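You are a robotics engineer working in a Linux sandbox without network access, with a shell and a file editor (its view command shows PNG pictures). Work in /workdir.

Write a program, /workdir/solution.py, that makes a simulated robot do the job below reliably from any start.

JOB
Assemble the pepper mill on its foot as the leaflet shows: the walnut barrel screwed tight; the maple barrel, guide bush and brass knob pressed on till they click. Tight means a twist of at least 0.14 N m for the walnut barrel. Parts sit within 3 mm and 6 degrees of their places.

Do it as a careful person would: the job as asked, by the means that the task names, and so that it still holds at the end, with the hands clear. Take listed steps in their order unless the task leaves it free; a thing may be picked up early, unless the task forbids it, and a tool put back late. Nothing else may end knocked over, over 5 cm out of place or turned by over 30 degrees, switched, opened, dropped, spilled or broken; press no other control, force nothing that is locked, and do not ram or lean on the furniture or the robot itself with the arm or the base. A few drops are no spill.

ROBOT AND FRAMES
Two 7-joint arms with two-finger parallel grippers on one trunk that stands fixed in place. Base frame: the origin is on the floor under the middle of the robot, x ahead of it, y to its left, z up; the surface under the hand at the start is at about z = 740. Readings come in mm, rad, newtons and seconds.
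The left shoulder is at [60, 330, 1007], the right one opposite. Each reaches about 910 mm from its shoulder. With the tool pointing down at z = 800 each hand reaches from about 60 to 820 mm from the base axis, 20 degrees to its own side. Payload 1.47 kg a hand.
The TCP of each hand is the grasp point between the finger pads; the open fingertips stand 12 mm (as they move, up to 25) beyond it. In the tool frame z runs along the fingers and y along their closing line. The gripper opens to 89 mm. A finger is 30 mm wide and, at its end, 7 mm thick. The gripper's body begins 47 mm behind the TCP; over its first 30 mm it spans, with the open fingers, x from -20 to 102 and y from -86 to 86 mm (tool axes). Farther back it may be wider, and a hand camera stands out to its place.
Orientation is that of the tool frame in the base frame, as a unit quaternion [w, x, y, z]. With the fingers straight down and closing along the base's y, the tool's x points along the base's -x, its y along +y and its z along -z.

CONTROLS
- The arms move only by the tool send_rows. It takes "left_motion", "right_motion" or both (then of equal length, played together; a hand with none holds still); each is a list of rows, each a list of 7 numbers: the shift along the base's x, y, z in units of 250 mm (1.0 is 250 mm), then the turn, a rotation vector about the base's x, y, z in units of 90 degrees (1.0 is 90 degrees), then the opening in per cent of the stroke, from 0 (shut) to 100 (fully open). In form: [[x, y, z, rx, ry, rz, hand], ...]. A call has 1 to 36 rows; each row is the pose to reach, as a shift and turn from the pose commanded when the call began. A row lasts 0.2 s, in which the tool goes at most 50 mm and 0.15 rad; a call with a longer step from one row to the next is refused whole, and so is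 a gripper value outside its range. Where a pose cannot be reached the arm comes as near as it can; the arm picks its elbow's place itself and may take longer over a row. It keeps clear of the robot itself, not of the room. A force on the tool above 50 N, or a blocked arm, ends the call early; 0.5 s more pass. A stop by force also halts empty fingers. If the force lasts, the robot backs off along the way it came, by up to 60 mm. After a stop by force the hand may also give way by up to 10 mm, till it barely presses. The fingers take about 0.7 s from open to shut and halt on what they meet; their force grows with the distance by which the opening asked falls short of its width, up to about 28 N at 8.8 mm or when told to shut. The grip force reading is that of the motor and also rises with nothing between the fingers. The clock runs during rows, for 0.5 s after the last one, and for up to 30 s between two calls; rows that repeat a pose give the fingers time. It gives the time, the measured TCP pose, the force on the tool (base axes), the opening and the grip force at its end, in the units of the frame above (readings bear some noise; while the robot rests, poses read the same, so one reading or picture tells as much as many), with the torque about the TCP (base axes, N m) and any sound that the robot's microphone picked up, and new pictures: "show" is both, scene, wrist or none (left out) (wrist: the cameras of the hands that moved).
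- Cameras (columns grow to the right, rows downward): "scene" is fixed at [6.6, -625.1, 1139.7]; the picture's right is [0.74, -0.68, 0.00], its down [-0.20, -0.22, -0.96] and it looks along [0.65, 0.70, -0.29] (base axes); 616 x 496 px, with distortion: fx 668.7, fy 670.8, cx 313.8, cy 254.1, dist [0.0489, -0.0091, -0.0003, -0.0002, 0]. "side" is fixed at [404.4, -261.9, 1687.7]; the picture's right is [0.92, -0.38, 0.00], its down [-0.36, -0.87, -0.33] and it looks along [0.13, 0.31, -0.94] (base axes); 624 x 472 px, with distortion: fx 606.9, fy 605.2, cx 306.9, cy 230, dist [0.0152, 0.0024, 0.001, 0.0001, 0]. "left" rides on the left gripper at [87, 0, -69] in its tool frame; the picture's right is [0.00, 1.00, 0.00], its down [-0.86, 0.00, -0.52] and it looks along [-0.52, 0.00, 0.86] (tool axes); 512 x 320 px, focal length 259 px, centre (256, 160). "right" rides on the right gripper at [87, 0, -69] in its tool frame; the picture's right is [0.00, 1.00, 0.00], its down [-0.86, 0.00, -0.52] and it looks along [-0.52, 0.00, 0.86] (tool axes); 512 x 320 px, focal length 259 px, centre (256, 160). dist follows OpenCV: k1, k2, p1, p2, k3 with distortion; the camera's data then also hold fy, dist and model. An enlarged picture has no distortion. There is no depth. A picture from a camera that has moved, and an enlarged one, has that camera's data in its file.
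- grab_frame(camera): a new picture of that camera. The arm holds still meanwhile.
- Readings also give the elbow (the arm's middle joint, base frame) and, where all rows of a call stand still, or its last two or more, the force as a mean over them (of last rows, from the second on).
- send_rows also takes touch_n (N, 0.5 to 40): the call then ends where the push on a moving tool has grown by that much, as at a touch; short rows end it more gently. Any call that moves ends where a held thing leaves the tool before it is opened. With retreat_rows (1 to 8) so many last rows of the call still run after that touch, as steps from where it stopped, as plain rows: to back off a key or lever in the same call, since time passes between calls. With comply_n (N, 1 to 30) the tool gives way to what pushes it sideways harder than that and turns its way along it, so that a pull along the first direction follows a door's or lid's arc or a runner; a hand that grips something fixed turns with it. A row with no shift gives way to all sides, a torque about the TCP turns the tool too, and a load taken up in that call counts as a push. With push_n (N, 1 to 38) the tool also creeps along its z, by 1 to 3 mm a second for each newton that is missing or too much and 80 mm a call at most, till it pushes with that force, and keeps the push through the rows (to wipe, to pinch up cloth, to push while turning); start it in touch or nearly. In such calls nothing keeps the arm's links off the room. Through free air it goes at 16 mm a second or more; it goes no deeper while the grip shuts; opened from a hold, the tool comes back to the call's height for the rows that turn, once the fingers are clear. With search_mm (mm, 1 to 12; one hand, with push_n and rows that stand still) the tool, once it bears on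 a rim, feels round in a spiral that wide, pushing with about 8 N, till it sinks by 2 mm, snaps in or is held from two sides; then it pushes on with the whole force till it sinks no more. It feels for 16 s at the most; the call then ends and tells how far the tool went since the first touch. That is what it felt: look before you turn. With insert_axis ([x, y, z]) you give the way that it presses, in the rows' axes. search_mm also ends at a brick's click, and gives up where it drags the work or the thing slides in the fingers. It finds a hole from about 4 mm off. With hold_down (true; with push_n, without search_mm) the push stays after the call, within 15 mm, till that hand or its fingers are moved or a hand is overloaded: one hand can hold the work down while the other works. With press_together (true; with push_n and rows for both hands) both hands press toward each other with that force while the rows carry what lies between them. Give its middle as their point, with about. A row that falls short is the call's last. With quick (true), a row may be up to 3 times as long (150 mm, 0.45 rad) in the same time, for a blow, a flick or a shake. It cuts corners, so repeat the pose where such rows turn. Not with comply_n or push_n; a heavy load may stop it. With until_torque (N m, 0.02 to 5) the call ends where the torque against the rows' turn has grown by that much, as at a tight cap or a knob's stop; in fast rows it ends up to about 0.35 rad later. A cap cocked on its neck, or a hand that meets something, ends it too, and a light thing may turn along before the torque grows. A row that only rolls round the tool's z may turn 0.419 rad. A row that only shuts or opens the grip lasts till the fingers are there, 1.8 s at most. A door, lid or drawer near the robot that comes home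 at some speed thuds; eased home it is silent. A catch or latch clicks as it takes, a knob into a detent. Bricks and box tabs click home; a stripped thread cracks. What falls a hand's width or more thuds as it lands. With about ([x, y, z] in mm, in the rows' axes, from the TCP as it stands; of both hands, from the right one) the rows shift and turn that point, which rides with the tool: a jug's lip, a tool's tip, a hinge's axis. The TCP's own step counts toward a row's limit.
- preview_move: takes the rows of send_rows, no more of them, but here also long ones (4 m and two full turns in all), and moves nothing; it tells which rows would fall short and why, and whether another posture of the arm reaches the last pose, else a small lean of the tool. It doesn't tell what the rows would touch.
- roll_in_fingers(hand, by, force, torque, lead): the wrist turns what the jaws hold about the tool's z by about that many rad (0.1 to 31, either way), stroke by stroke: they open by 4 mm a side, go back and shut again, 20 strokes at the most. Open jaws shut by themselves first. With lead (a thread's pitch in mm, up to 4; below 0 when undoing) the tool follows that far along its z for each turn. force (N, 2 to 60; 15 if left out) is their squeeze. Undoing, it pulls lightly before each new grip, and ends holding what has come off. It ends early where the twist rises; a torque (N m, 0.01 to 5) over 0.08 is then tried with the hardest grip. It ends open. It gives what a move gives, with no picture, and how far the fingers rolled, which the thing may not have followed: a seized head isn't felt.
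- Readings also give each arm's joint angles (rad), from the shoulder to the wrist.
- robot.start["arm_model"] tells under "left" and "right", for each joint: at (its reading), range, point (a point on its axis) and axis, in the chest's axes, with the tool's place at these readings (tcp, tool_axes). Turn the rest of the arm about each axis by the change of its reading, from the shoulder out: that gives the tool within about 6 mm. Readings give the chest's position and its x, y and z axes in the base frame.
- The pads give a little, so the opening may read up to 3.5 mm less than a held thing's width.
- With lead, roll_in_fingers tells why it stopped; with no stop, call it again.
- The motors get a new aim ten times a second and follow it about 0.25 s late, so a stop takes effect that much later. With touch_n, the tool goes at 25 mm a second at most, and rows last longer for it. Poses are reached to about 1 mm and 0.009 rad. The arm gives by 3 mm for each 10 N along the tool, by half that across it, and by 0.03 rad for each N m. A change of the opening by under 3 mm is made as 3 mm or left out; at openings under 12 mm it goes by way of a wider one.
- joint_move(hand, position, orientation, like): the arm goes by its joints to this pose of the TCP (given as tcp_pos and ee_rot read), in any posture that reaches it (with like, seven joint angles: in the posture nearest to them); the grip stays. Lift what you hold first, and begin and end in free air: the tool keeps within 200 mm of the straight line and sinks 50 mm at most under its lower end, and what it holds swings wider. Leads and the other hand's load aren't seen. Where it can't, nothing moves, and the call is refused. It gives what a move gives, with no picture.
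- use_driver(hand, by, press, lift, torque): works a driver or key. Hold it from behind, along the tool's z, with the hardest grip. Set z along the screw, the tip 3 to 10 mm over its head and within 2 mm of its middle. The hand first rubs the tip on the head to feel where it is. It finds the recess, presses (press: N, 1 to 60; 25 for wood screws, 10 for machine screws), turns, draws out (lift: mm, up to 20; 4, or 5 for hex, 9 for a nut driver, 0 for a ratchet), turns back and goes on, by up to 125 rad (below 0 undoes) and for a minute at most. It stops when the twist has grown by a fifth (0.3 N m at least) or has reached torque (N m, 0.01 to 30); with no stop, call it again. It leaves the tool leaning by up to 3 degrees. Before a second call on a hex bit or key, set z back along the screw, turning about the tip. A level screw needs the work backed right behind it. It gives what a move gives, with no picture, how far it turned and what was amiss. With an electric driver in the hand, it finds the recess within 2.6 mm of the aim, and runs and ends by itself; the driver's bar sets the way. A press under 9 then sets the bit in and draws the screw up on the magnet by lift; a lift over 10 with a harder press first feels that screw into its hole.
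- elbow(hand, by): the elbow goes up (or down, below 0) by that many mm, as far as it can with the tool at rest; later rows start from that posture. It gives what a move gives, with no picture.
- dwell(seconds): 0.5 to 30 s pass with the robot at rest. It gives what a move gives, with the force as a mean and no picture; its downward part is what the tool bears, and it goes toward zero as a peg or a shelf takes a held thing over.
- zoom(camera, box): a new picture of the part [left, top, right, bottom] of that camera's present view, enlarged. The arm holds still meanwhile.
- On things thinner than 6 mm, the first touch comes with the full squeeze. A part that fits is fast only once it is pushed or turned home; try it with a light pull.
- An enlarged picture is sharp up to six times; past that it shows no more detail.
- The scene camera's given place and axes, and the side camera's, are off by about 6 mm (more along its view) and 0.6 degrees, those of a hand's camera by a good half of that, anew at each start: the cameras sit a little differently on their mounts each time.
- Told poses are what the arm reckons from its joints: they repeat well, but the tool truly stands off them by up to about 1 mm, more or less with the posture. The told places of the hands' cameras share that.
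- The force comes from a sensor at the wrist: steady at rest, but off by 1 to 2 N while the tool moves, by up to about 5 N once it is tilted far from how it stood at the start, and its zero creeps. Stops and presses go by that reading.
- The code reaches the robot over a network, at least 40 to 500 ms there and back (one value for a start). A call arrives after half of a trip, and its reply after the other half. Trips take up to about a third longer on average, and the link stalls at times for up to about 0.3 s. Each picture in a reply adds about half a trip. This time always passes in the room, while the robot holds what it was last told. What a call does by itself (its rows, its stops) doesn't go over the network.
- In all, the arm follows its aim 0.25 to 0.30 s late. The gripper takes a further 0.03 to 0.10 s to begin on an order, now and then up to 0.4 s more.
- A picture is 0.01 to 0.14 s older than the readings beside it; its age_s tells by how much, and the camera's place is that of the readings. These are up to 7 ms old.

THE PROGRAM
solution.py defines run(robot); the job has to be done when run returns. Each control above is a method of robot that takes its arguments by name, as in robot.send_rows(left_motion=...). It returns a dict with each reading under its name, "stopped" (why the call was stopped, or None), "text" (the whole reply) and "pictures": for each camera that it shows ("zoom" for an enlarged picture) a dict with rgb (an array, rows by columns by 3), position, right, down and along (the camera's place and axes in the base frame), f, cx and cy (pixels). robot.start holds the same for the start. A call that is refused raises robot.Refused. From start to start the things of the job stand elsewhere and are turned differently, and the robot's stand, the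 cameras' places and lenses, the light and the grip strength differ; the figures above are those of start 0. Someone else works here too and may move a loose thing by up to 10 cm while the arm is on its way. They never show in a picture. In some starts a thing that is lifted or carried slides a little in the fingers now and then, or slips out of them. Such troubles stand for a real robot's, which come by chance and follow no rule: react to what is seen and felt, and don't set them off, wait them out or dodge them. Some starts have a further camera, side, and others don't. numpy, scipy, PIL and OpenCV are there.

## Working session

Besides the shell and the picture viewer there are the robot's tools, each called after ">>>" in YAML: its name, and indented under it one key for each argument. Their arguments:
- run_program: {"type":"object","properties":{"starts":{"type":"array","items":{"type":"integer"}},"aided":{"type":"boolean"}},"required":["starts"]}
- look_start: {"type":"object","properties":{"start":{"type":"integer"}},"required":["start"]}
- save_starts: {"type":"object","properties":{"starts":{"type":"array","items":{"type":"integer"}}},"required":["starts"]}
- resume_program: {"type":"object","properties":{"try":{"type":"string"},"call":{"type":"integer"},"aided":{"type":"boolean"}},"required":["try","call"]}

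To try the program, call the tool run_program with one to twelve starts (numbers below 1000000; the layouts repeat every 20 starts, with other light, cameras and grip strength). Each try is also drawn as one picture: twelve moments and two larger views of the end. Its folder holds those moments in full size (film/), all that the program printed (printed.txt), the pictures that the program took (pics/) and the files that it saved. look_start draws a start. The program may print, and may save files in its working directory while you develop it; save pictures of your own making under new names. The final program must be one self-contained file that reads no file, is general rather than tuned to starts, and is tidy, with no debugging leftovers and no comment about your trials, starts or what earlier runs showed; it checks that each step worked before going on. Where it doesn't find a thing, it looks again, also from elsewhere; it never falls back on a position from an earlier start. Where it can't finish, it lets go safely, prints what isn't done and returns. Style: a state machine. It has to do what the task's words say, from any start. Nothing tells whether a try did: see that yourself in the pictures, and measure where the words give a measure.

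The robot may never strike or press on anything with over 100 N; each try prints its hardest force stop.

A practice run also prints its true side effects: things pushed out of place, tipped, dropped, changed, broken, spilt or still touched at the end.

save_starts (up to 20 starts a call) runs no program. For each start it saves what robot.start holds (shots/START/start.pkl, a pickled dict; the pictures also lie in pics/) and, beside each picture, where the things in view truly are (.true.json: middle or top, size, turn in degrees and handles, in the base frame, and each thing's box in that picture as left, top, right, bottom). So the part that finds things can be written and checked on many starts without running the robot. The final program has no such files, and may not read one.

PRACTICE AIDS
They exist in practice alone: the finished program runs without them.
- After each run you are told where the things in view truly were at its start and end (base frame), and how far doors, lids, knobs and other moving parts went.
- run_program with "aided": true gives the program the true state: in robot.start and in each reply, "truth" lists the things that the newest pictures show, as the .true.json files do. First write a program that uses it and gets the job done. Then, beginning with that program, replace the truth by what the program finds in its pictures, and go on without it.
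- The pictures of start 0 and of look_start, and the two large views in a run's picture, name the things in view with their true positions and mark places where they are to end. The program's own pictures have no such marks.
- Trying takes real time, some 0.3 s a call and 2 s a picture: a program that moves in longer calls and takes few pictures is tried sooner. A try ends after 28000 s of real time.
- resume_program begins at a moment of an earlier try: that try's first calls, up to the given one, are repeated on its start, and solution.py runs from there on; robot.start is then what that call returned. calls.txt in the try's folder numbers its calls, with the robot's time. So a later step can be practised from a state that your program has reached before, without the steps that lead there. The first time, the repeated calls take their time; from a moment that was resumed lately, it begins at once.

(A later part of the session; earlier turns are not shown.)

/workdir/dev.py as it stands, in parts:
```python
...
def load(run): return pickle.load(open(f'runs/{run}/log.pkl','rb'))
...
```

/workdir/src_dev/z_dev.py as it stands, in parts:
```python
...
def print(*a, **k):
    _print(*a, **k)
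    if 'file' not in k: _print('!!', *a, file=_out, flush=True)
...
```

```bash
cd /workdir && cat src/b_shapes.py src/c_vision.py src/d_survey.py
```

```text
DOMED = ('head', 'knob')    # their outlines hardly show a lean

# (radius, height) outlines in mm, from each part's underside; the shaft's from the underside of its cone.
OUTLINES = {
    'foot': [(3.2, 0), (28, 0), (28.3, 6), (28.4, 12), (28.3, 16.4), (27.2, 18), (28.2, 20.3), (27.45, 24),
             (22.1, 24), (21.35, 22.4), (21.35, 15), (16.35, 15), (16.35, 8.1), (3.2, 8.1)],
    'shaft': [(0, 0), (10.85, 0), (10.85, 3.7), (5.55, 14), (3, 14), (3, 158.5), (1.55, 160), (0, 160)],
    'coil': [(5.2, 0.25), (5.8, 0.8), (5.8, 13.2), (5.2, 13.75), (4.5, 13.2), (4.5, 0.8)],
    'burr': [(11.5, 0), (15.2, 0), (16, 0.8), (16, 22.2), (15.2, 23), (12.5, 23), (11.5, 22)],
    'seat': [(3.3, 0), (13.6, 0), (14, 0.4), (14, 8), (12.5, 8), (12.5, 2), (6, 2), (6, 8), (3.3, 8)],
    'walnut': [(17, 0), (20.3, 0), (20.3, 8.9), (27.35, 8.9), (27.5, 13.5), (26.2, 19.6), (25, 25), (24, 30),
               (23.2, 35), (22.3, 40), (22, 47), (22.45, 52), (16.9, 52), (16.9, 68), (15.9, 69), (12.25, 69),
               (12.25, 40), (17, 30)],
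    'band': [(18.1, 0), (22.7, 0), (23.45, 0.8), (23.45, 7.2), (22.7, 8), (18.1, 8), (17.25, 7.2), (17.25, 0.8)],
    'maple': [(17.1, 0), (22.5, 0), (22.75, 6), (23.05, 10), (23.7, 14), (24.6, 19), (25.7, 24), (26.6, 32),
              (26.4, 37), (25.6, 42), (13.15, 42), (12.35, 41.1), (12.35, 14), (17.1, 14)],
    'bush': [(3.3, 0), (11, 0), (11.9, 0.9), (11.9, 7), (16, 7), (16, 15), (15, 16), (3.3, 16)],
    'head': [(3.4, 0), (22.9, 0), (25.05, 3.2), (26.2, 5.5), (27.1, 8.5), (27.4, 12), (27.2, 16), (26.5, 20.8),
             (24.6, 25.7), (22.65, 28.55), (20.45, 30.85), (17.65, 32.5), (14, 34), (3.4, 34)],
    'collar': [(3.25, 0), (12.2, 0), (13, 0.8), (13, 7.2), (12.2, 8), (4.45, 8), (3.25, 6.7)],
    'knob': [(3, 0), (9.5, 0), (9.95, 0.5), (9.95, 12.9), (9.35, 14.7), (8.6, 16.3), (5.3, 18.45), (0, 19.05),
             (0, 10), (3, 10)],
}


# ---------------------------------------------------------------- geometry and edge fitting

def unit(v):
    return v / np.linalg.norm(v, axis=-1, keepdims=True)


def turn_by(rotvec):
    return Rotation.from_rotvec(rotvec).as_matrix()


def lean(pose):
    """Rotation of a pose (x, y, z, lean about x, lean about y)."""
    return turn_by([pose[3], pose[4], 0.0])


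def pose_of(point, axis=UP):
    swing = np.cross(UP, axis)
    swing *= np.arctan2(np.linalg.norm(swing), axis[2]) / max(np.linalg.norm(swing), 1e-9)
    return np.r_[point, swing[:2]]


class Shape:
    """A turned body, given by closed outlines that run up their outer side.

    Only its span of heights is fitted. rough tells how far the real edges may lie off the outlines.
    """

    def __init__(self, loops, span=(-np.inf, np.inf), rough=0.06):
        self.rough = rough
        loops = [np.array(loop, float) for loop in loops]
        self.a = np.vstack(loops)
        self.b = np.vstack([np.roll(loop, -1, 0) for loop in loops])
        before = np.vstack([np.roll(loop, 1, 0) for loop in loops])
        self.normal = unit((self.b - self.a) @ [[0, -1], [1, 0]])
        self.normal_before = unit((self.a - before) @ [[0, -1], [1, 0]])
        self.crease = (self.normal * self.normal_before).sum(1) < np.cos(np.radians(38))
        self.bottom, self.top = np.clip(span, self.a[:, 1].min(), self.a[:, 1].max())
        self.radius = self.a[(self.a[:, 1] >= self.bottom) & (self.a[:, 1] <= self.top), 0].max()

    def hull(self, pose):
        """Points on the ends of the cylinder round the span."""
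        phi = np.arange(16) * np.pi / 8
        ring = self.radius * np.c_[np.cos(phi), np.sin(phi), 0 * phi]
        return np.vstack([ring + self.bottom * UP, ring + self.top * UP]) @ lean(pose).T + pose[:3]

    def hides(self, points, eye):
        """Which of the points the body hides from the eye (all in its own frame)."""
        way = unit(eye - points)
        nr, nz = self.normal.T
        rest = (self.normal * self.a).sum(1) - nz * points[:, 2:]
        qa = nr ** 2 * (way[:, :2] ** 2).sum(1)[:, None] - (nz * way[:, 2:]) ** 2 + 1e-12
        qb = nr ** 2 * (points[:, :2] * way[:, :2]).sum(1)[:, None] + rest * nz * way[:, 2:]
        qc = nr ** 2 * (points[:, :2] ** 2).sum(1)[:, None] - rest ** 2
        root = np.sqrt(np.maximum(qb ** 2 - qa * qc, 0))
        side = self.b - self.a
        hidden = np.zeros(len(points), bool)
        for t in ((root - qb) / qa, (-root - qb) / qa):
            dr = np.hypot(points[:, :1] + t * way[:, :1], points[:, 1:2] + t * way[:, 1:2]) - self.a[:, 0]
            dz = points[:, 2:] + t * way[:, 2:] - self.a[:, 1]
            along = (dr * side[:, 0] + dz * side[:, 1]) / (side ** 2).sum(1)
            hidden |= ((t > 0.1) & (abs(dr * nr + dz * nz) < 1e-3) & (along >= 0) & (along <= 1)).any(1)
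        return hidden

    def edges(self, eye, step):
        """Points and tangents of the silhouettes and creases that the eye sees."""
        reach, bearing = np.hypot(eye[0], eye[1]), np.arctan2(eye[1], eye[0])
        rows = []
        for a, b, n, m, crease in zip(self.a, self.b, self.normal, self.normal_before, self.crease):
            count = int(2 * np.pi * a[0] / step)
            phi = (np.arange(count) + 0.5) * 2 * np.pi / max(count, 1)
            front = [k[0] * (reach * np.cos(phi) - a[0]) + k[1] * (eye[2] - a[1]) > 0 for k in (n, m)]
            phi = phi[(front[0] != front[1]) | (crease & front[0])]
            rows.append(np.c_[phi, np.tile([*a, *unit(n + m), 0, 0, 1], (len(phi), 1))])
            if abs(n[0]) > 0.01 and max(a[0], b[0]) > 0:
                cos = (n[0] * a[0] - n[1] * (eye[2] - a[1])) / (n[0] * reach)
                count = int(np.linalg.norm(b - a) / step + 0.5)
                if abs(cos) < 1 and count:
                    line = a + (np.arange(count)[:, None] + 0.5) / count * (b - a)
                    for phi in (np.arccos(cos), -np.arccos(cos)):
                        rows.append(np.c_[np.full(count, phi), line, np.tile([*n, *unit(b - a), 0], (count, 1))])
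        rows = np.vstack(rows)
        phi, r, z, nr, nz, tr, tz, tphi = rows[(rows[:, 2] >= self.bottom) & (rows[:, 2] <= self.top)].T
        c, s = np.cos(phi + bearing), np.sin(phi + bearing)
        points = np.c_[r * c, r * s, z]
        tangents = np.c_[tr * c - tphi * s, tr * s + tphi * c, tz]
        seen = ~self.hides(points + 0.04 * np.c_[nr * c, nr * s, nz], eye)
        return points[seen], tangents[seen]


def shape_of(name):
    return Shape([OUTLINES[name]], (0, 45) if name == 'shaft' else (-np.inf, np.inf), 0.2 if name in ('coil', 'knob') else 0.06)


def stack_of(heights, span=(-np.inf, np.inf)):
    return Shape([np.array(OUTLINES[name]) + [0, height] for name, height in heights.items()], span)


class View:
    """A picture, its camera's place, and a test for what stands in the camera's way."""

    def __init__(self, image, eye, axes, focal, centre, blocked=None):
        self.image, self.eye, self.axes, self.focal, self.centre = image, eye, axes, focal, np.array(centre)
        self.blocked = blocked or (lambda points: np.zeros(len(points), bool))
        self.size = np.array(image.shape[1::-1])
        self.smooth = cv2.GaussianBlur(image, (0, 0), 0.9)
        self.gx, self.gy = (cv2.Sobel(self.smooth, cv2.CV_32F, *d, ksize=1, scale=0.5) for d in ((1, 0), (0, 1)))
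        self.faint = max(1.6 * float(np.median(np.linalg.norm(np.dstack([self.gx, self.gy]), axis=2))), 0.008)
        self._half = self._maps = None

    def behind(self, shape, pose):
        """This view, with what the shape at that pose hides left out as well."""
        turn = lean(pose)

        def blocked(points):
            return self.blocked(points) | shape.hides((points - pose[:3]) @ turn, (self.eye - pose[:3]) @ turn)
        return View(self.image, self.eye, self.axes, self.focal, self.centre, blocked)

    def halved(self, times):
        if times == 0:
            return self
        if self._half is None:
            image = cv2.resize(self.image, None, fx=0.5, fy=0.5, interpolation=cv2.INTER_AREA)
            self._half = View(image, self.eye, self.axes, self.focal / 2, (self.centre - 0.5) / 2, self.blocked)
        return self._half.halved(times - 1)

    def project(self, points):
        d = (points - self.eye) @ self.axes.T
        return self.focal * d[..., :2] / d[..., 2:] + self.centre

    def ray(self, pixels):
        d = (np.asarray(pixels, float) - self.centre) / self.focal
        return d @ self.axes[:2] + self.axes[2]

    def on_level(self, pixels, z):
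        ray = self.ray(pixels)
        return self.eye + ray * (z - self.eye[2]) / ray[..., 2:]

    def mm_per_pixel(self, point):
        return max((point - self.eye) @ self.axes[2], 20.0) / self.focal

    def inside(self, pixels, margin=3):
        return ((pixels > margin) & (pixels < self.size - 1 - margin)).all(-1)

    def sample(self, pixels):
        pixels = pixels.astype(np.float32)
        return cv2.remap(self.smooth, pixels[..., 0], pixels[..., 1], cv2.INTER_LINEAR, borderMode=cv2.BORDER_REPLICATE)

    def trace(self, points, tangents):
        """Pixels and normals of edge points, their drawn length, and how they move with the points."""
        pixels = self.project(points)
        depth = (points - self.eye) @ self.axes[2]
        slope = (self.focal * self.axes[:2] - (pixels - self.centre)[:, :, None] * self.axes[2]) / depth[:, None, None]
        drawn = np.einsum('nij,nj->ni', slope, tangents)
        length = np.linalg.norm(drawn, axis=1) + 1e-9
        normals = drawn[:, ::-1] * [1, -1] / length[:, None]
        return pixels, normals, length * depth / self.focal, np.einsum('ni,nij->nj', normals, slope)

    def nearest_edges(self, pixels, normals, reach):
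        """Offset of the likeliest edge along each normal, and its strength from 0 to 1."""
        k = np.arange(-reach - 2, reach + 3.0)
        line = pixels[:, None] + k[:, None] * normals[:, None]
        sideways = (normals[:, ::-1] * [1, -1])[:, None]
        colour = sum(self.sample(line + j * sideways) for j in (-1.5, 0, 1.5)) / 3
        rise = np.linalg.norm(colour[:, 2:] - colour[:, :-2], axis=2) / 2
        left, mid, right = rise[:, :-2], rise[:, 1:-1], rise[:, 2:]
        strength = mid ** 2 / (mid ** 2 + self.faint ** 2) * ((mid >= left) & (mid > right))
        offset = k[2:-2] + 0.5 * (right - left) / np.maximum(2 * mid - left - right, 1e-6)
        best = np.arange(len(pixels)), (strength * mid ** 0.25 * np.exp(-(k[2:-2] / reach) ** 2)).argmax(1)
        return np.clip(offset[best], -reach, reach), strength[best]

    def shift_scores(self, pixels, normals, weights, reach):
        """How well the edge points match, for each whole shift of up to reach pixels."""
        if self._maps is None:
            self._maps = []
            for angle in np.arange(12) * np.pi / 12:
                c, s = np.cos(angle), np.sin(angle)
                across = np.linalg.norm(c * self.gx + s * self.gy, axis=2)
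                rise = np.maximum(across - 1.5 * np.linalg.norm(c * self.gy - s * self.gx, axis=2), 0)
                self._maps.append((rise / (rise + 1.5 * self.faint)).astype(np.float32))
        total = np.zeros((2 * reach + 1, 2 * reach + 1), np.float32)
        bins = np.rint(np.arctan2(normals[:, 1], normals[:, 0]) * 12 / np.pi).astype(int) % 12
        for (u, v), k, weight in zip(np.rint(pixels).astype(int) - reach, bins, weights):
            part = self._maps[k][max(v, 0):max(v + 2 * reach + 1, 0), max(u, 0):max(u + 2 * reach + 1, 0)]
            total[max(-v, 0):max(-v, 0) + part.shape[0], max(-u, 0):max(-u, 0) + part.shape[1]] += weight * part
        return total / max(weights.sum(), 1e-9)


def visible_edges(shape, pose, view, spacing=4.0):
    turn = lean(pose)
    points, tangents = shape.edges((view.eye - pose[:3]) @ turn, spacing * view.mm_per_pixel(pose[:3]))
    points, tangents = points @ turn.T + pose[:3], tangents @ turn.T
    free = ~view.blocked(points)
    return points[free], tangents[free]


def matched(view, points, tangents, reach):
    """Edge points in the picture with their offsets, robust weights, slopes and the share that matches."""
    pixels, normals, length, slope = view.trace(points, tangents)
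    keep = view.inside(pixels)
    if keep.sum() < 6:
        return points[:0], np.zeros(0), np.zeros(0), slope[:0], 0.0
    offset, strength = view.nearest_edges(pixels[keep], normals[keep], reach)
    weight = length[keep] * strength * np.maximum(1 - (offset / (reach + 0.3)) ** 2, 0) ** 2
    share = weight.sum() / length[keep].sum()
    return points[keep], offset, weight * 120 / max(length[keep].sum(), 30), slope[keep], share


def refine(shape, view, pose, mean, sigma, reaches):
    """Pull a pose onto the edges in a view. Gives the pose and the share of its edges that match."""
    share = 0.0
    for reach in reaches:
        points, offset, weight, slope, share = matched(view, *visible_edges(shape, pose, view), reach)
        jacobian = np.c_[slope, np.cross(points - pose[:3], slope)[:, :2]]
        pose = pose + np.linalg.solve(np.diag(sigma ** -2.0) + jacobian.T @ (weight[:, None] * jacobian),
                                      (mean - pose) / sigma ** 2 + jacobian.T @ (weight * offset))
    return pose, share


def peaks(scores, count):
    rows, columns = np.nonzero(scores == cv2.dilate(scores, np.ones((5, 5), np.uint8)))
    order = np.argsort(-scores[rows, columns])[:count]
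    return np.c_[columns[order], rows[order]]


def locate(shape, view, mean, sigma, thorough=True):
    """Search a view for a shape near a pose. Gives the best pose and its share of matching edges."""
    sigma = np.array(sigma, float)
    middle = mean[:3] + lean(mean)[:, 2] * (shape.top + shape.bottom) / 2
    width = max(2 * shape.radius, 14) / view.mm_per_pixel(middle)
    finest = int(np.clip(np.log2(1.5 * shape.rough / view.mm_per_pixel(middle)), 0, 2))
    top = int(np.clip(np.log2(width / 44), finest, 2))
    coarse = view.halved(top)
    pixels, normals, length, _ = coarse.trace(*visible_edges(shape, mean, coarse, 2.0))
    reach = int(min(3 * sigma[:3].max() / coarse.mm_per_pixel(middle), 60)) + 2
    grid = np.stack(np.meshgrid(*[np.arange(-reach, reach + 1)] * 2), -1)
    rays = unit(coarse.ray(coarse.project(middle) + grid))
    depth = (rays * (middle - view.eye) / sigma[:3] ** 2).sum(-1) / (rays ** 2 / sigma[:3] ** 2).sum(-1)
    shifts = view.eye + rays * depth[..., None] - middle
    scores = coarse.shift_scores(pixels, normals, length, reach) - 0.006 * ((shifts / sigma[:3]) ** 2).sum(-1)

    def fit(pose, first):
        for level in range(first, finest - 1, -1):
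            reaches = (3, 3, 2, 2) if level == first else (3, 2, 2)
            pose, share = refine(shape, view.halved(level), pose, mean, sigma, reaches)
        return share - 0.006 * (((pose - mean) / sigma) ** 2).sum(), pose, share

    starts = [mean + np.r_[shifts[v, u], 0, 0] for u, v in peaks(scores.astype(np.float32), 4)]
    fits = [fit(pose, top) for pose in starts] + [fit(pose, max(top - 1, finest)) for pose in (mean, starts[0])]
    _, best, share = max(fits, key=lambda found: found[0])
    if thorough and share < 0.8:
        step = 3 * view.halved(finest).mm_per_pixel(middle)
        deeper = (middle - view.eye) * min(step / max(shape.radius, (shape.top - shape.bottom) / 2), 0.03)
        hops = (deeper, step * view.axes[1], step * view.axes[0])
        fits += [fit(np.r_[best[:3] + sign * hop, mean[3:]], finest) for hop in hops for sign in (1, -1)]
    return max(fits, key=lambda found: found[0])[1:]


# ---------------------------------------------------------------- finding things on the board

def wooden(colours):
    red, green, blue = np.moveaxis(colours, -1, 0)
    return (abs(red - green - 0.16) < 0.1) & (abs(green - blue - 0.29) < 0.13) & (green > 4.6)


def find_board(views, z):
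    """Corners of the largest wooden patch that the views show at height z, or None."""
    cell = 3.0
    grid = np.stack(np.meshgrid(np.arange(100, 1000, cell), np.arange(-700, 700, cell), z, indexing='ij'), -1)[:, :, 0]
    wood = np.zeros(grid.shape[:2], bool)
    for view in views:
        pixels = view.project(grid)
        wood |= view.inside(pixels, 0) & wooden(view.sample(pixels))
    wood = cv2.morphologyEx(wood.astype(np.uint8), cv2.MORPH_OPEN, np.ones((9, 9), np.uint8))
    count, labels, stats, _ = cv2.connectedComponentsWithStats(wood)
    if count < 2 or stats[1:, cv2.CC_STAT_AREA].max() * cell ** 2 < 40000:
        return None
    patch = grid[labels == 1 + stats[1:, cv2.CC_STAT_AREA].argmax()]
    return cv2.boxPoints(cv2.minAreaRect(patch[:, :2].astype(np.float32)))


def depth_inside(corners, point):
    return cv2.pointPolygonTest(corners, (float(point[0]), float(point[1])), True)


def drawn_area(shape, pose, view):
    pixels = view.project(visible_edges(shape, pose, view, 2.0)[0])
    area = np.zeros(view.image.shape[:2], np.uint8)
    if len(pixels) > 2:
        cv2.fillConvexPoly(area, cv2.convexHull(np.rint(pixels).astype(np.int32)), 1)
    return area.astype(bool)


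def tint_of(area, view):
    """Mean colour of an area against the wood: brightness, red over green, green over blue."""
    wood = wooden(view.smooth)
    red, green, blue = view.smooth[area].mean(0) - np.median(view.smooth[wood] if wood.any() else view.smooth[0], 0)
    return np.array([green, red - green, green - blue])


def sightings(shape, tint, view, corners, z, margin):
    """Places within the corners where the shape may stand: (score, position, area in the picture)."""
    coarse, reach = view.halved(int(shape.radius > 20)), 16
    rough = []
    for u in range(reach, coarse.size[0] + reach, 2 * reach):
        for v in range(reach, coarse.size[1] + reach, 2 * reach):
            point = coarse.on_level((u, v), z)
            if depth_inside(corners, point) > -margin - 1.5 * reach * coarse.mm_per_pixel(point):
                pixels, normals, length, _ = coarse.trace(*visible_edges(shape, pose_of(point), coarse, 2.0))
                scores = coarse.shift_scores(pixels, normals, length, reach)
                rough += [(scores[j, i], coarse.on_level((u + i - reach, v + j - reach), z)) for i, j in peaks(scores, 2)]
    tried, found = [], []
    for _, point in sorted(rough, key=lambda item: -item[0]):
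        if depth_inside(corners, point) < -margin or any(np.linalg.norm(point - other) < 8 for other in tried):
            continue
        tried.append(point)
        pose, share = locate(shape, view, pose_of(point), [2.5, 2.5, 1.5, 0.003, 0.003], thorough=False)
        area = drawn_area(shape, pose, view)
        if share > 0.3 and area.any():
            miss = (tint_of(area, view) - tint) / [0.18, 0.05, 0.05] if tint is not None else np.zeros(3)
            found.append((share - 0.025 * (miss ** 2).sum(), pose[:3], area))
        if len(tried) == 8:
            break
    return found


def things_in(view, wanted, corners, z, margin):
    """The best sighting (score, position) of each wanted (shape, tint); no two share a place in the picture."""
    offers = [(name, *sighting) for name, (shape, tint) in wanted.items()
              for sighting in sightings(shape, tint, view, corners, z, margin)]
    found, taken = {}, np.zeros(view.image.shape[:2], bool)
    for name, score, position, area in sorted(offers, key=lambda offer: -offer[1] - 0.04 * np.log(offer[3].sum())):
        if name not in found and score > 0.42 and taken[area].mean() < 0.5:
            found[name] = score, position
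            taken |= area
    return found
```

```bash
cd /workdir && cat src_dev/z_dev.py; ls runs/020_start11 runs/020_start11/film
```

```text
# ---- development wrapper
import pickle, sys, time, traceback
np.set_printoptions(precision=2, suppress=True, linewidth=200)
_out = open('trace.txt', 'w')
def say(*a): print(*a, file=_out, flush=True)
_print = print
def print(*a, **k):
    _print(*a, **k)
    if 'file' not in k: _print('!!', *a, file=_out, flush=True)
class Rec:
    def __init__(s, r):
        s.r = r; s.start = r.start; s.Refused = r.Refused; s.log = []; s.truth = {}; s.t = 0; s.note(r.start)
    def note(s, rep):
        t = rep.get('truth')
        if t:
            for x in (t.get('things', t) if isinstance(t, dict) else t): s.truth[x['name']] = dict(x, at=len(s.log))
        s.t = rep.get('time') or s.t
    def __getattr__(s, m):
        def call(**kw):
            try: rep = getattr(s.r, m)(**kw)
            except s.Refused as e:
                s.log.append((m, kw, str(e))); raise
            q = dict(rep); q['pictures'] = {c: {k: v for k, v in p.items() if k != 'rgb'} for c, p in (rep.get('pictures') or {}).items()}
            s.log.append((m, kw, q)); s.note(rep)
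            odd = [l[:150] for l in (rep.get('text') or '').split('\n') if l and not l.startswith(('left_', 'right_', 'time', 'chest')) and 'joints allow' not in l]
            if odd and m != 'zoom': say('    #%d %s' % (len(s.log), m), odd)
            return rep
        return call
    def true(s, name):
        t = [t for k, t in s.truth.items() if name in k and not (name == 'coil' and 'seat' in k) and t['at'] == len(s.log)]
        return '' if not t else 'TRUE %s z%s t%s' % (t[0]['centre'][:2], t[0]['foot_top_z'], t[0]['tilt'])
REC = None; LAST = {}; HOOK = []
_locate = locate
def locate(shape, view, mean, sigma, **k):
    pose, share = _locate(shape, view, mean, sigma, **k); LAST.update(pose=pose, share=share)
    if isinstance(shape, Fingers): say('  fingers', pose[:3], round(share, 2))
    return pose, share
_sight_of = sight_of
def sight_of(name, shape, view, mean, sigma):
    try: return _sight_of(name, shape, view, mean, sigma)
    finally:
        p = LAST['pose']; say('  #%d see %-6s' % (len(REC.log), name), p[:3], 'lean', np.degrees(p[3:]).round(1), 'd', p[:3] - mean[:3], 'share %.2f' % LAST['share'], REC.true(name))
        for h in HOOK: h(name, shape, view, mean, p, LAST['share'])
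_crossing = crossing
def crossing(*a):
    p = _crossing(*a); say('        ->', p); return p
_things_in = things_in
def things_in(*a):
    f = _things_in(*a); say('  #%d survey' % len(REC.log), {n: (round(float(s), 2), *[int(round(v)) for v in p[:2]]) for n, (s, p) in f.items()}); return f
def _wrap(cls, m, text):
    f = getattr(cls, m)
    def g(self, *a, **k):
        if cls is Job: say('== %s %s  #%d t=%.0f' % (m, self.name, len(REC.log), REC.t))
        r = f(self, *a, **k)
        if text: say('  #%d %s' % (len(REC.log), m), text(self, r, a))
        return r
    setattr(cls, m, g)
for m in 'find_board find_fingers survey calibrate pick carry lower return_to_mill press hold_mill screw recover finish give_up'.split(): _wrap(Job, m, None)
_twist = Job.twist
def twist(s):
    r = _twist(s); say('      #%d twist %.3f' % (len(REC.log), r), *[x for h in s.hands for x in (h.force, h.torque)]); return r
Job.twist = twist
_wrap(Job, 'check', lambda s, r, a: '')
_wrap(Hand, 'calibrate_turn', lambda s, r, a: '%s %s eye %s turn %s' % (s.side, r, s.eye - CAMERA_PLACE, np.degrees(Rotation.from_matrix(s.axes.T @ CAMERA_AXES).as_rotvec())))
_wrap(Hand, 'sink', lambda s, r, a: '%s touched %s pos %s load %s F %s op %.1f' % (s.side, r, s.pos, s.load_pose()[:3] if s.load else '', s.force, s.opening))
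_wrap(Hand, 'push', lambda s, r, a: 'sunk %.1f clicks %d' % (r, s.clicks))
_wrap(Hand, 'grip', lambda s, r, a: '%s asked %.0f opening %.1f pos %s' % (s.side, a[0], s.opening, s.pos))
_send = Hand.send
def send(self, shifts, turns=None, pressing=False, **o):
    r = _send(self, shifts, turns, pressing, **o)
    if pressing or 'until_torque' in o: say('      #%d press' % len(REC.log), self.pos, 'aim', self.aim - self.pos, 'F', self.force, 'T', self.torque)
    return r
Hand.send = send
def run(robot):
    global REC
    REC = Rec(robot); t0 = time.time()
    try: Job(REC).run()
    except Exception: print(traceback.format_exc())
    finally:
        print('calls', len(REC.log), 'robot time', REC.t)
        if type(robot).__name__ != 'Replay': pickle.dump((robot.start, REC.log), open('replies.pkl', 'wb'))
runs/020_start11:
calls.txt
film
film.png
pics
printed.txt
replies.pkl
solution.py
trace.txt

runs/020_start11/film:
00_0s.png
01_15s.png
02_45s.png
03_57s.png
04_68s.png
05_80s.png
06_102s.png
07_115s.png
08_133s.png
09_150s.png
10_181s.png
11_201s.png
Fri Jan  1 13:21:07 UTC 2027 applied coil/deadband/screw fixes (hold_mill + screw states)
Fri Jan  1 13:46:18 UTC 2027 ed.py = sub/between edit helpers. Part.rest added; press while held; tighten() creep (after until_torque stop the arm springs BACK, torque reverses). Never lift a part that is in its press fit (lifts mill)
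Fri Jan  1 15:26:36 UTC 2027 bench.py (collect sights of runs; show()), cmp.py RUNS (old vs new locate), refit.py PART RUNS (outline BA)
```

```bash
cd /workdir && sed -n '/== pick coil/,$p' runs/020_start11/trace.txt | cut -c1-260; echo ------; sed -n '/== pick shaft/,$p' runs/020_start12/trace.txt | cut -c1-260 | head -30; echo -----;  sed -n '/== pick coil/,$p' runs/020_start13/trace.txt | cut -c1-260
```

```text
== pick coil  #55 t=112
  #58 see coil   [476.9   45.44 753.11] lean [-0.  -0.7] d [ 0.8  -0.24 -0.89] share 0.67 TRUE [475.0, 44.0] z[754.0, 768.0] t0
        -> [476.    45.27 753.99]
  #60 see coil   [474.68  44.43 754.43] lean [ 0.1 -0.2] d [-1.32 -0.84  0.43] share 0.77 TRUE [475.0, 44.0] z[754.0, 768.0] t0
        -> [476.32  44.9  753.58]
  #62 see coil   [480.81  46.15 753.55] lean [ 0.  -0.2] d [ 4.5   1.25 -0.03] share 0.63 TRUE [475.0, 44.0] z[754.0, 768.0] t0
        -> [474.38  44.72 755.02]
  #63 sink left touched False pos [468.4   43.46 786.66] load  F [-0.1  0.3 -0.2] op 30.0
  #64 grip left asked 0 opening 12.0 pos [468.4   43.56 786.56]
== carry coil  #65 t=134
    #67 send_rows ['heard: thud', 'stopped in row 8 (left hand): the held thing left the tool; the commanded pose is now the measured one']
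!! Setback: the coil spring slipped out of the fingers
== recover coil  #67 t=139
== survey coil  #67 t=139
    #68 send_rows ['heard: thud, thud']
  #69 survey {'knob': (0.93, 555, 142), 'maple': (0.76, 645, 143), 'foot': (0.75, 604, -44), 'collar': (0.8, 559, -150), 'walnut': (0.66, 648, -148), 'burr': (0.68, 474, 135), 'seat': (0.65, 566, 56)}
  #72 survey {'head': (0.97, 585, -238), 'foot': (0.79, 603, -41), 'bush': (0.81, 479, -234), 'walnut': (0.76, 648, -147), 'band': (0.77, 477, -145), 'collar': (0.8, 558, -148), 'seat': (0.64, 566, 58), 'maple': (0.46, 684, -25)}
  #74 survey {'head': (0.96, 585, -239), 'knob': (0.97, 554, 143), 'walnut': (0.83, 648, -147), 'band': (0.82, 477, -145), 'maple': (0.81, 645, 144), 'bush': (0.83, 479, -234), 'collar': (0.81, 558, -149), 'foot': (0.75, 603, -42), 'burr': (0.76, 473, 136), 's
  #77 survey {'head': (0.93, 585, -241), 'knob': (0.95, 555, 143), 'band': (0.81, 477, -145), 'collar': (0.78, 558, -149), 'maple': (0.71, 645, 144), 'foot': (0.7, 603, -43), 'burr': (0.7, 474, 136), 'walnut': (0.65, 649, -149), 'seat': (0.62, 566, 57)}
  #79 survey {'knob': (0.94, 555, 141), 'foot': (0.79, 604, -44), 'burr': (0.75, 474, 135), 'seat': (0.64, 566, 56)}
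  #82 survey {'head': (0.95, 585, -238), 'foot': (0.83, 604, -41), 'band': (0.83, 477, -145), 'walnut': (0.78, 648, -147), 'bush': (0.8, 479, -235), 'collar': (0.79, 558, -148), 'burr': (0.43, 548, -152)}
!! Stuck: the coil spring cannot be found
== give_up coil  #82 t=192
== recover coil  #82 t=192
== finish coil  #82 t=192
!! Not done: coil spring, ring burr, blue spring seat, walnut barrel, purple band, maple barrel, guide bush, domed head, steel collar, brass knob
!! calls 83 robot time 200.6
------
== pick shaft  #31 t=62
  #33 see shaft  [665.36 151.08 755.21] lean [-0.1  0.1] d [-4.68  0.92  1.21] share 0.93 TRUE [664.0, 150.0] z[747.0, 914.0] t0
        -> [666.38 151.66 754.22]
  #35 see shaft  [664.56 150.94 755.83] lean [-0.1 -0. ] d [-1.82 -0.72  1.61] share 0.90 TRUE [664.0, 150.0] z[747.0, 914.0] t0
        -> [665.68 151.47 754.99]
  #37 see shaft  [664.35 151.1  755.44] lean [0.1 0.1] d [-1.33 -0.37  0.45] share 0.84 TRUE [664.0, 150.0] z[747.0, 914.0] t0
        -> [665.33 151.47 755.12]
  #38 sink left touched False pos [651.86 144.1  816.59] load  F [0.1 0.4 0. ] op 23.9
  #39 grip left asked 0 opening 6.1 pos [651.86 144.1  816.69]
== carry shaft  #40 t=80
    #42 send_rows ['heard: thud', 'stopped in row 10 (left hand): the held thing left the tool; the commanded pose is now the measured one']
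!! Setback: the grinder shaft slipped out of the fingers
== recover shaft  #42 t=85
== survey shaft  #42 t=85
  #44 survey {'knob': (0.91, 569, 239), 'foot': (0.81, 618, 54), 'maple': (0.81, 658, 241), 'walnut': (0.77, 665, -50), 'collar': (0.81, 575, -53), 'seat': (0.76, 580, 154), 'coil': (0.77, 492, 141), 'burr': (0.69, 488, 232), 'shaft': (0.46, 490, 142)}
  #47 survey {'head': (0.95, 601, -143), 'bush': (0.86, 495, -140), 'foot': (0.81, 616, 54), 'walnut': (0.75, 663, -51), 'collar': (0.79, 573, -53), 'band': (0.69, 492, -52), 'seat': (0.68, 579, 153), 'coil': (0.7, 488, 141), 'shaft': (0.5, 512, 65)}
== calibrate shaft  #47 t=100
== pick shaft  #47 t=100
  #50 see shaft  [489.43 140.57 753.61] lean [-0.1 -0. ] d [-0.53 -1.75 -0.39] share 0.31 TRUE [503.0, -7.0] z[754.0, 776.0] t90
!! Setback: the grinder shaft is not where it should be
== recover shaft  #50 t=111
== survey shaft  #50 t=111
  #53 survey {'knob': (0.92, 569, 239), 'foot': (0.82, 619, 54), 'maple': (0.8, 658, 241), 'walnut': (0.77, 665, -50), 'collar': (0.82, 575, -53), 'seat': (0.75, 581, 153), 'burr': (0.7, 488, 231), 'coil': (0.75, 492, 140), 'shaft': (0.45, 490, 142)}
  #56 survey {'head': (0.97, 601, -142), 'bush': (0.86, 495, -140), 'foot': (0.81, 616, 54), 'walnut': (0.77, 663, -50), 'collar': (0.79, 573, -52), 'band': (0.69, 492, -52), 'coil': (0.75, 488, 141), 'seat': (0.67, 578, 153), 'shaft': (0.52, 512, 65)}
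== calibrate shaft  #56 t=128
== pick shaft  #56 t=128
  #59 see shaft  [490.54 141.7  753.94] lean [0.2 0.1] d [ 0.86 -0.07 -0.06] share 0.31 TRUE [503.0, -7.0] z[754.0, 776.0] t90
!! Setback: the grinder shaft is not where it should be
== recover shaft  #59 t=139
== survey shaft  #59 t=139
-----
== pick coil  #59 t=112
  #62 see coil   [474.43 189.94 754.42] lean [-0.1 -0.1] d [ 3.   -2.49  0.42] share 0.66 TRUE [471.0, 190.0] z[754.0, 768.0] t0
        -> [474.84 190.14 754.  ]
  #64 see coil   [474.72 191.87 751.94] lean [0.1 0.1] d [-0.12  1.73 -2.07] share 0.75 TRUE [471.0, 190.0] z[754.0, 768.0] t0
        -> [475.33 191.67 752.09]
  #66 see coil   [475.32 192.99 753.05] lean [ 0.2 -0.1] d [-0.01  1.32  0.95] share 0.64 TRUE [471.0, 190.0] z[754.0, 768.0] t0
        -> [473.27 191.37 753.49]
  #67 sink left touched False pos [467.5  188.24 783.79] load  F [-0.3 -0.2 -1.6] op 30.0
  #68 grip left asked 0 opening 11.1 pos [467.5  188.24 783.79]
== carry coil  #69 t=131
    #71 send_rows ['heard: thud', 'stopped in row 6 (left hand): the held thing left the tool; the commanded pose is now the measured one']
!! Setback: the coil spring slipped out of the fingers
== recover coil  #71 t=136
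== survey coil  #71 t=136
    #72 send_rows ['heard: thud']
  #73 survey {'band': (0.86, 481, 1), 'knob': (0.88, 549, 291), 'maple': (0.79, 638, 295), 'foot': (0.78, 604, 107), 'walnut': (0.73, 652, 4), 'collar': (0.78, 562, -1), 'burr': (0.74, 468, 281), 'seat': (0.66, 562, 206), 'coil': (0.48, 670, 343)}
  #76 survey {'head': (0.96, 592, -89), 'bush': (0.85, 486, -89), 'foot': (0.81, 603, 108), 'band': (0.81, 481, 1), 'walnut': (0.78, 652, 5), 'collar': (0.8, 562, 0), 'seat': (0.53, 561, 207)}
== calibrate coil  #76 t=150
== pick coil  #76 t=150
  #79 see coil   [672.51 342.83 754.38] lean [-0.1  0.1] d [ 2.33 -0.28  0.38] share 0.21 TRUE [511.0, 166.0] z[-2.0, 14.0] t90
!! Setback: the coil spring is not where it should be
== recover coil  #79 t=161
== survey coil  #79 t=161
  #82 survey {'band': (0.86, 480, 1), 'knob': (0.88, 548, 291), 'foot': (0.78, 602, 107), 'maple': (0.78, 637, 295), 'walnut': (0.73, 650, 4), 'collar': (0.79, 560, -1), 'burr': (0.7, 467, 281), 'seat': (0.6, 561, 206)}
  #85 survey {'head': (0.96, 592, -89), 'foot': (0.82, 603, 108), 'bush': (0.84, 486, -89), 'band': (0.8, 480, 1), 'walnut': (0.77, 652, 5), 'collar': (0.8, 562, 0), 'seat': (0.58, 561, 207)}
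  #87 survey {'head': (0.96, 591, -89), 'walnut': (0.83, 652, 5), 'knob': (0.89, 547, 291), 'band': (0.83, 481, 1), 'bush': (0.84, 486, -89), 'maple': (0.79, 637, 296), 'foot': (0.77, 602, 108), 'burr': (0.77, 467, 281), 'collar': (0.79, 561, 0), 'seat': (0.6,
  #90 survey {'head': (0.93, 589, -90), 'band': (0.83, 479, 1), 'knob': (0.89, 546, 291), 'maple': (0.75, 636, 295), 'walnut': (0.74, 650, 4), 'foot': (0.74, 601, 108), 'bush': (0.76, 483, -90), 'collar': (0.79, 559, 0), 'burr': (0.71, 465, 282), 'seat': (0.54
  #92 survey {'maple': (0.83, 636, 295), 'foot': (0.8, 603, 107), 'knob': (0.87, 548, 290), 'burr': (0.7, 467, 281), 'seat': (0.62, 562, 205)}
  #95 survey {'head': (0.96, 591, -88), 'foot': (0.81, 603, 109), 'band': (0.81, 480, 1), 'bush': (0.84, 485, -89), 'walnut': (0.79, 651, 5), 'collar': (0.81, 561, 0)}
!! Stuck: the coil spring cannot be found
== give_up coil  #95 t=215
== recover coil  #95 t=215
== finish coil  #95 t=215
!! Not done: coil spring, ring burr, blue spring seat, walnut barrel, purple band, maple barrel, guide bush, domed head, steel collar, brass knob
!! calls 96 robot time 223.3
```

View /workdir/runs/020_start11/film.png

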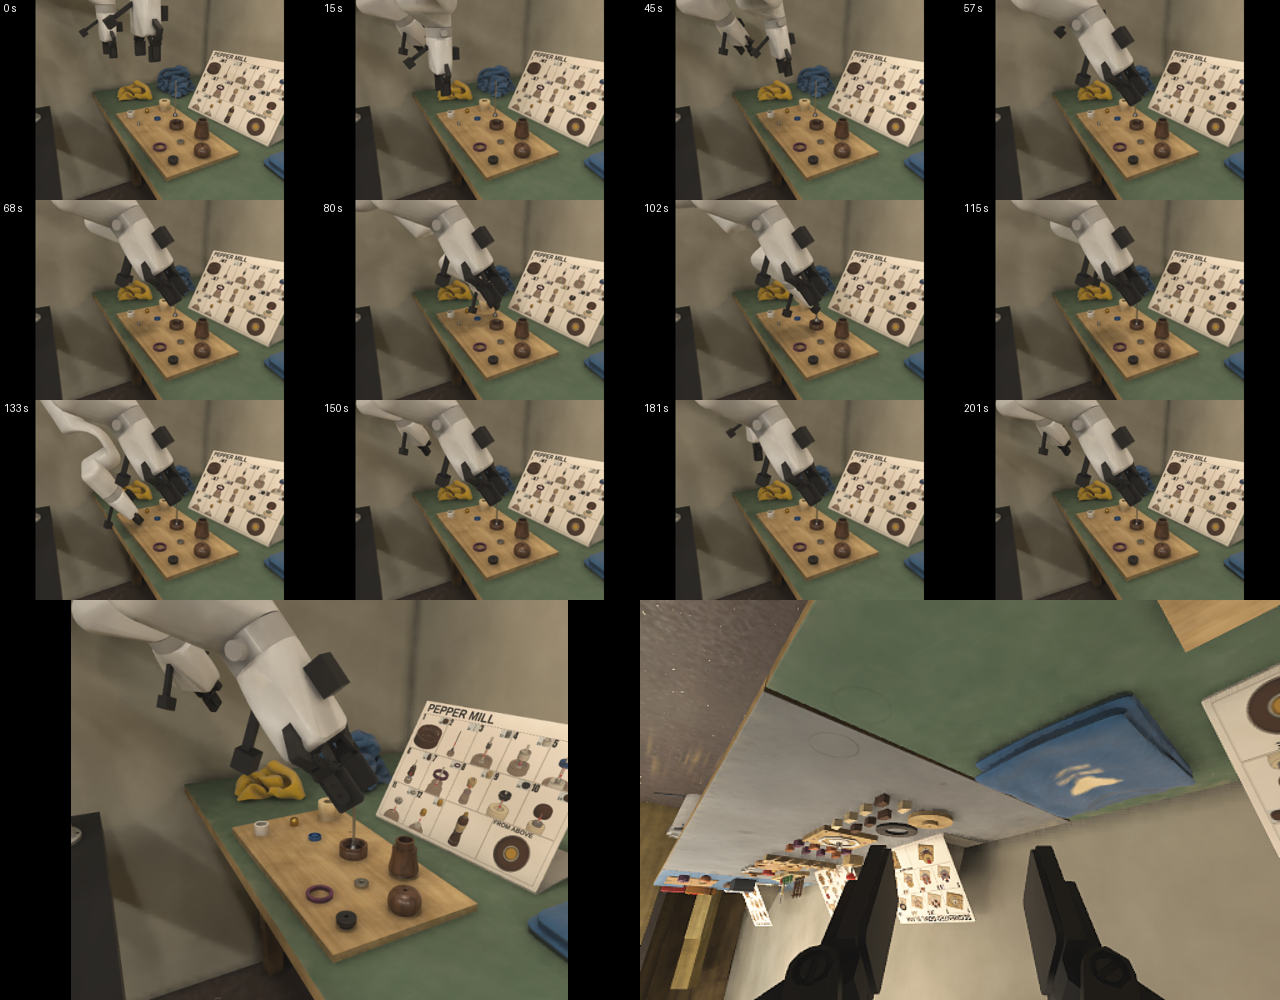

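```bash
cd /workdir && cat > slips.py <<'EOF'
import pickle, sys, glob, numpy as np
np.set_printoptions(precision=1, suppress=True, linewidth=200)
for d in sorted(glob.glob('runs/%s*' % sys.argv[1])):
    try: start, log = pickle.load(open(d + '/replies.pkl', 'rb'))
    except Exception as e: continue
    for i, (m, kw, rep) in enumerate(log):
        if isinstance(rep, dict) and 'left the tool' in (rep.get('stopped') or ''):
            side = 'left' if 'left_motion' in kw else 'right'
            print(d, '#', i + 1, rep['stopped'][:60])
            for j in range(i - 4, i + 1):
                m2, kw2, r2 = log[j]
                if m2 == 'send_rows':
                    rows = np.array(kw2.get(side + '_motion', [[0]*7]))
                    print('   ', j + 1, 'n', len(rows), 'last', rows[-1, :3] * 250, rows[-1, 3:6] * 90, 't %.1f' % r2['time'], 'pos', np.array(r2[side + '_tcp_pos']), 'op', r2[side + '_opening'], 'gf', r2[side + '_grip_force'])
                else: print('   ', j + 1, m2, 't', r2.get('time'))
EOF
python3 slips.py 01; python3 slips.py 02
```

```text
runs/020_start11 # 67 stopped in row 8 (left hand): the held thing left the tool; 
    63 n 2 last [ 0.5  0.1 -1.6] [0. 0. 0.] t 130.7 pos [468.7  43.1 785.8] op 30.0 gf 0.0
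    64 n 3 last [0. 0. 0.] [0. 0. 0.] t 132.6 pos [468.7  43.2 785.7] op 12.0 gf 28.1
    65 n 2 last [ 0.  0. 15.] [0. 0. 0.] t 133.8 pos [468.4  43.1 800.3] op 12.0 gf 28.1
    66 n 10 last [  0.    0.  170.3] [0. 0. 0.] t 136.6 pos [468.4  42.7 970.6] op 12.0 gf 28.5
    67 n 8 last [121.  -48.3   9. ] [-0. -0. -0.] t 138.7 pos [588.7  -4.4 979.1] op 0.0 gf 22.9
runs/020_start12 # 42 stopped in row 10 (left hand): the held thing left the tool;
    38 n 3 last [ 1.8  1.1 -3. ] [0. 0. 0.] t 76.9 pos [652.6 144.1 815.6] op 23.9 gf 0.0
    39 n 3 last [0. 0. 0.] [0. 0. 0.] t 78.5 pos [652.6 144.1 815.7] op 6.1 gf 26.6
    40 n 2 last [ 0.  0. 15.] [0. 0. 0.] t 79.6 pos [652.2 144.5 830.4] op 6.1 gf 26.8
    41 n 10 last [  0.    0.  176.9] [0. 0. 0.] t 82.4 pos [ 652.   144.1 1007.9] op 6.1 gf 27.5
    42 n 10 last [-166.5  -60.1    1.9] [ -0.  -0. -10.] t 85.1 pos [ 486.    84.9 1009.5] op 0.0 gf 23.1
runs/020_start13 # 71 stopped in row 6 (left hand): the held thing left the tool; 
    67 n 2 last [ 0.1  0.7 -1.7] [0. 0. 0.] t 128.4 pos [467.7 187.7 782.8] op 30.0 gf 0.0
    68 n 3 last [0. 0. 0.] [0. 0. 0.] t 130.1 pos [467.7 187.7 782.8] op 11.1 gf 28.0
    69 n 2 last [ 0.  0. 15.] [0. 0. 0.] t 131.2 pos [468.1 188.3 798.3] op 11.1 gf 28.1
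    70 n 10 last [  0.    0.  171.1] [0. 0. 0.] t 133.9 pos [467.6 187.8 969.4] op 11.1 gf 27.7
    71 n 8 last [111.7 -48.6   9. ] [-0.   0.1 -4. ] t 135.5 pos [545.4 153.8 975.5] op 0.0 gf 22.8
runs/020_start18 # 378 stopped in row 9 (right hand): the held thing left the tool;
    374 zoom t None
    375 n 3 last [ 2.4 -0.3 -3.5] [0. 0. 0.] t 749.5 pos [ 392.1 -126.9  784.9] op 73.2 gf 0.0
    376 n 3 last [0. 0. 0.] [0. 0. 0.] t 751.3 pos [ 392.  -127.1  785. ] op 53.6 gf 27.2
    377 n 2 last [ 0.  0. 15.] [0. 0. 0.] t 752.4 pos [ 392.1 -127.4  800.1] op 53.6 gf 28.0
    378 n 10 last [  0.   0. 171.] [0. 0. 0.] t 754.8 pos [ 391.8 -126.9  958.8] op 0.0 gf 22.5
```

```bash
cd /workdir && cat > lasttruth.py <<'EOF'
import pickle, sys
start, log = pickle.load(open('runs/%s/replies.pkl' % sys.argv[1], 'rb'))
name = sys.argv[2]; prev = None
for i, (m, kw, rep) in enumerate(log):
    t = rep.get('truth') if isinstance(rep, dict) else None
    if t:
        for x in (t.get('things', t) if isinstance(t, dict) else t):
            if name in x['name'] and not (name == 'coil' and 'seat' in x['name']):
                s = (x['centre'], x['foot_top_z'], x['tilt'])
                if s != prev: print(i + 1, m, s)
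                prev = s
EOF
python3 lasttruth.py 020_start11 coil; echo; python3 lasttruth.py 020_start13 coil; echo; python3 lasttruth.py 020_start18 head | head -20; echo; python3 lasttruth.py 020_start12 shaft; cat runs/020_start11/printed.txt | tail -20; sed -n 64,70p runs/020_start11/calls.txt | cut -c1-200; sed -n 68,75p runs/020_start13/calls.txt | cut -c1-200; grep -n -i "slip\|left the tool" runs/01[5-9]*/trace.txt runs/01[5-9]*/printed.txt | cut -c1-220
```

```text
1 zoom ([475.0, 44.0, 761.0], [754.0, 768.0], 0)
65 send_rows ([475.0, 45.0, 776.0], [769.0, 783.0], 0)
66 send_rows ([475.0, 44.0, 946.0], [939.0, 953.0], 0)
67 send_rows ([409.0, -1.0, 753.0], [742.0, 763.0], 46)

1 zoom ([471.0, 191.0, 761.0], [754.0, 768.0], 0)
56 send_rows ([471.0, 190.0, 761.0], [754.0, 768.0], 0)
68 send_rows ([472.0, 190.0, 761.0], [754.0, 768.0], 0)
69 send_rows ([472.0, 190.0, 776.0], [769.0, 783.0], 0)
70 send_rows ([470.0, 190.0, 946.0], [939.0, 953.0], 0)
71 send_rows ([306.0, 46.0, 584.0], [575.0, 593.0], 164)
72 send_rows ([511.0, 166.0, 6.0], [-2.0, 14.0], 90)

1 zoom ([490.0, -140.0, 771.0], [754.0, 788.0], 0)
358 send_rows ([467.0, -137.0, 771.0], [754.0, 788.0], 0)
359 zoom ([425.0, -132.0, 771.0], [754.0, 788.0], 0)
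360 send_rows ([395.0, -128.0, 771.0], [754.0, 788.0], 0)
377 send_rows ([395.0, -128.0, 786.0], [769.0, 803.0], 0)
378 send_rows ([393.0, -129.0, 771.0], [754.0, 788.0], 0)
393 send_rows ([392.0, -129.0, 771.0], [754.0, 788.0], 0)
394 send_rows ([392.0, -129.0, 787.0], [770.0, 804.0], 0)
395 send_rows ([393.0, -129.0, 958.0], [941.0, 975.0], 0)
396 send_rows ([516.0, 95.0, 966.0], [949.0, 983.0], 0)
398 send_rows ([509.0, 15.0, 967.0], [950.0, 984.0], 0)
399 zoom ([509.0, 15.0, 966.0], [949.0, 983.0], 0)
400 send_rows ([512.0, 55.0, 957.0], [940.0, 975.0], 0)
401 send_rows ([512.0, 54.0, 951.0], [934.0, 968.0], 0)
402 zoom ([511.0, 54.0, 951.0], [934.0, 968.0], 0)
403 send_rows ([512.0, 55.0, 945.0], [928.0, 962.0], 0)
404 send_rows ([512.0, 55.0, 933.0], [916.0, 950.0], 0)
405 send_rows ([512.0, 55.0, 898.0], [881.0, 915.0], 0)
406 send_rows ([512.0, 55.0, 888.0], [871.0, 906.0], 0)
407 send_rows ([511.0, 55.0, 888.0], [871.0, 905.0], 0)

1 zoom ([664.0, 150.0, 830.0], [747.0, 914.0], 0)
40 send_rows ([664.0, 151.0, 845.0], [762.0, 929.0], 0)
41 send_rows ([664.0, 150.0, 1023.0], [939.0, 1106.0], 0)
42 send_rows ([503.0, -7.0, 765.0], [754.0, 776.0], 90)
Setback: the coil spring slipped out of the fingers
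Stuck: the coil spring cannot be found
Not done: coil spring, ring burr, blue spring seat, walnut barrel, purple band, maple barrel, guide bush, domed head, steel collar, brass knob
calls 83 robot time 200.6
64 132.6 s send_rows
65 133.8 s send_rows
66 136.6 s send_rows
67 138.7 s send_rows
68 141.3 s send_rows
69 141.6 s zoom
70 149.8 s send_rows
68 130.1 s send_rows
69 131.2 s send_rows
70 133.9 s send_rows
71 135.5 s send_rows
72 138.2 s send_rows
73 138.3 s zoom
74 147.0 s send_rows
75 149.9 s send_rows
runs/015_start1/trace.txt:34:!! Setback: the grinder shaft slipped out of the fingers
runs/015_start1/trace.txt:37:    #43 send_rows ['stopped in row 1 (left hand): the held thing left the tool; the commanded pose is now the measured one']
runs/015_start1/printed.txt:1:Setback: the grinder shaft slipped out of the fingers
```

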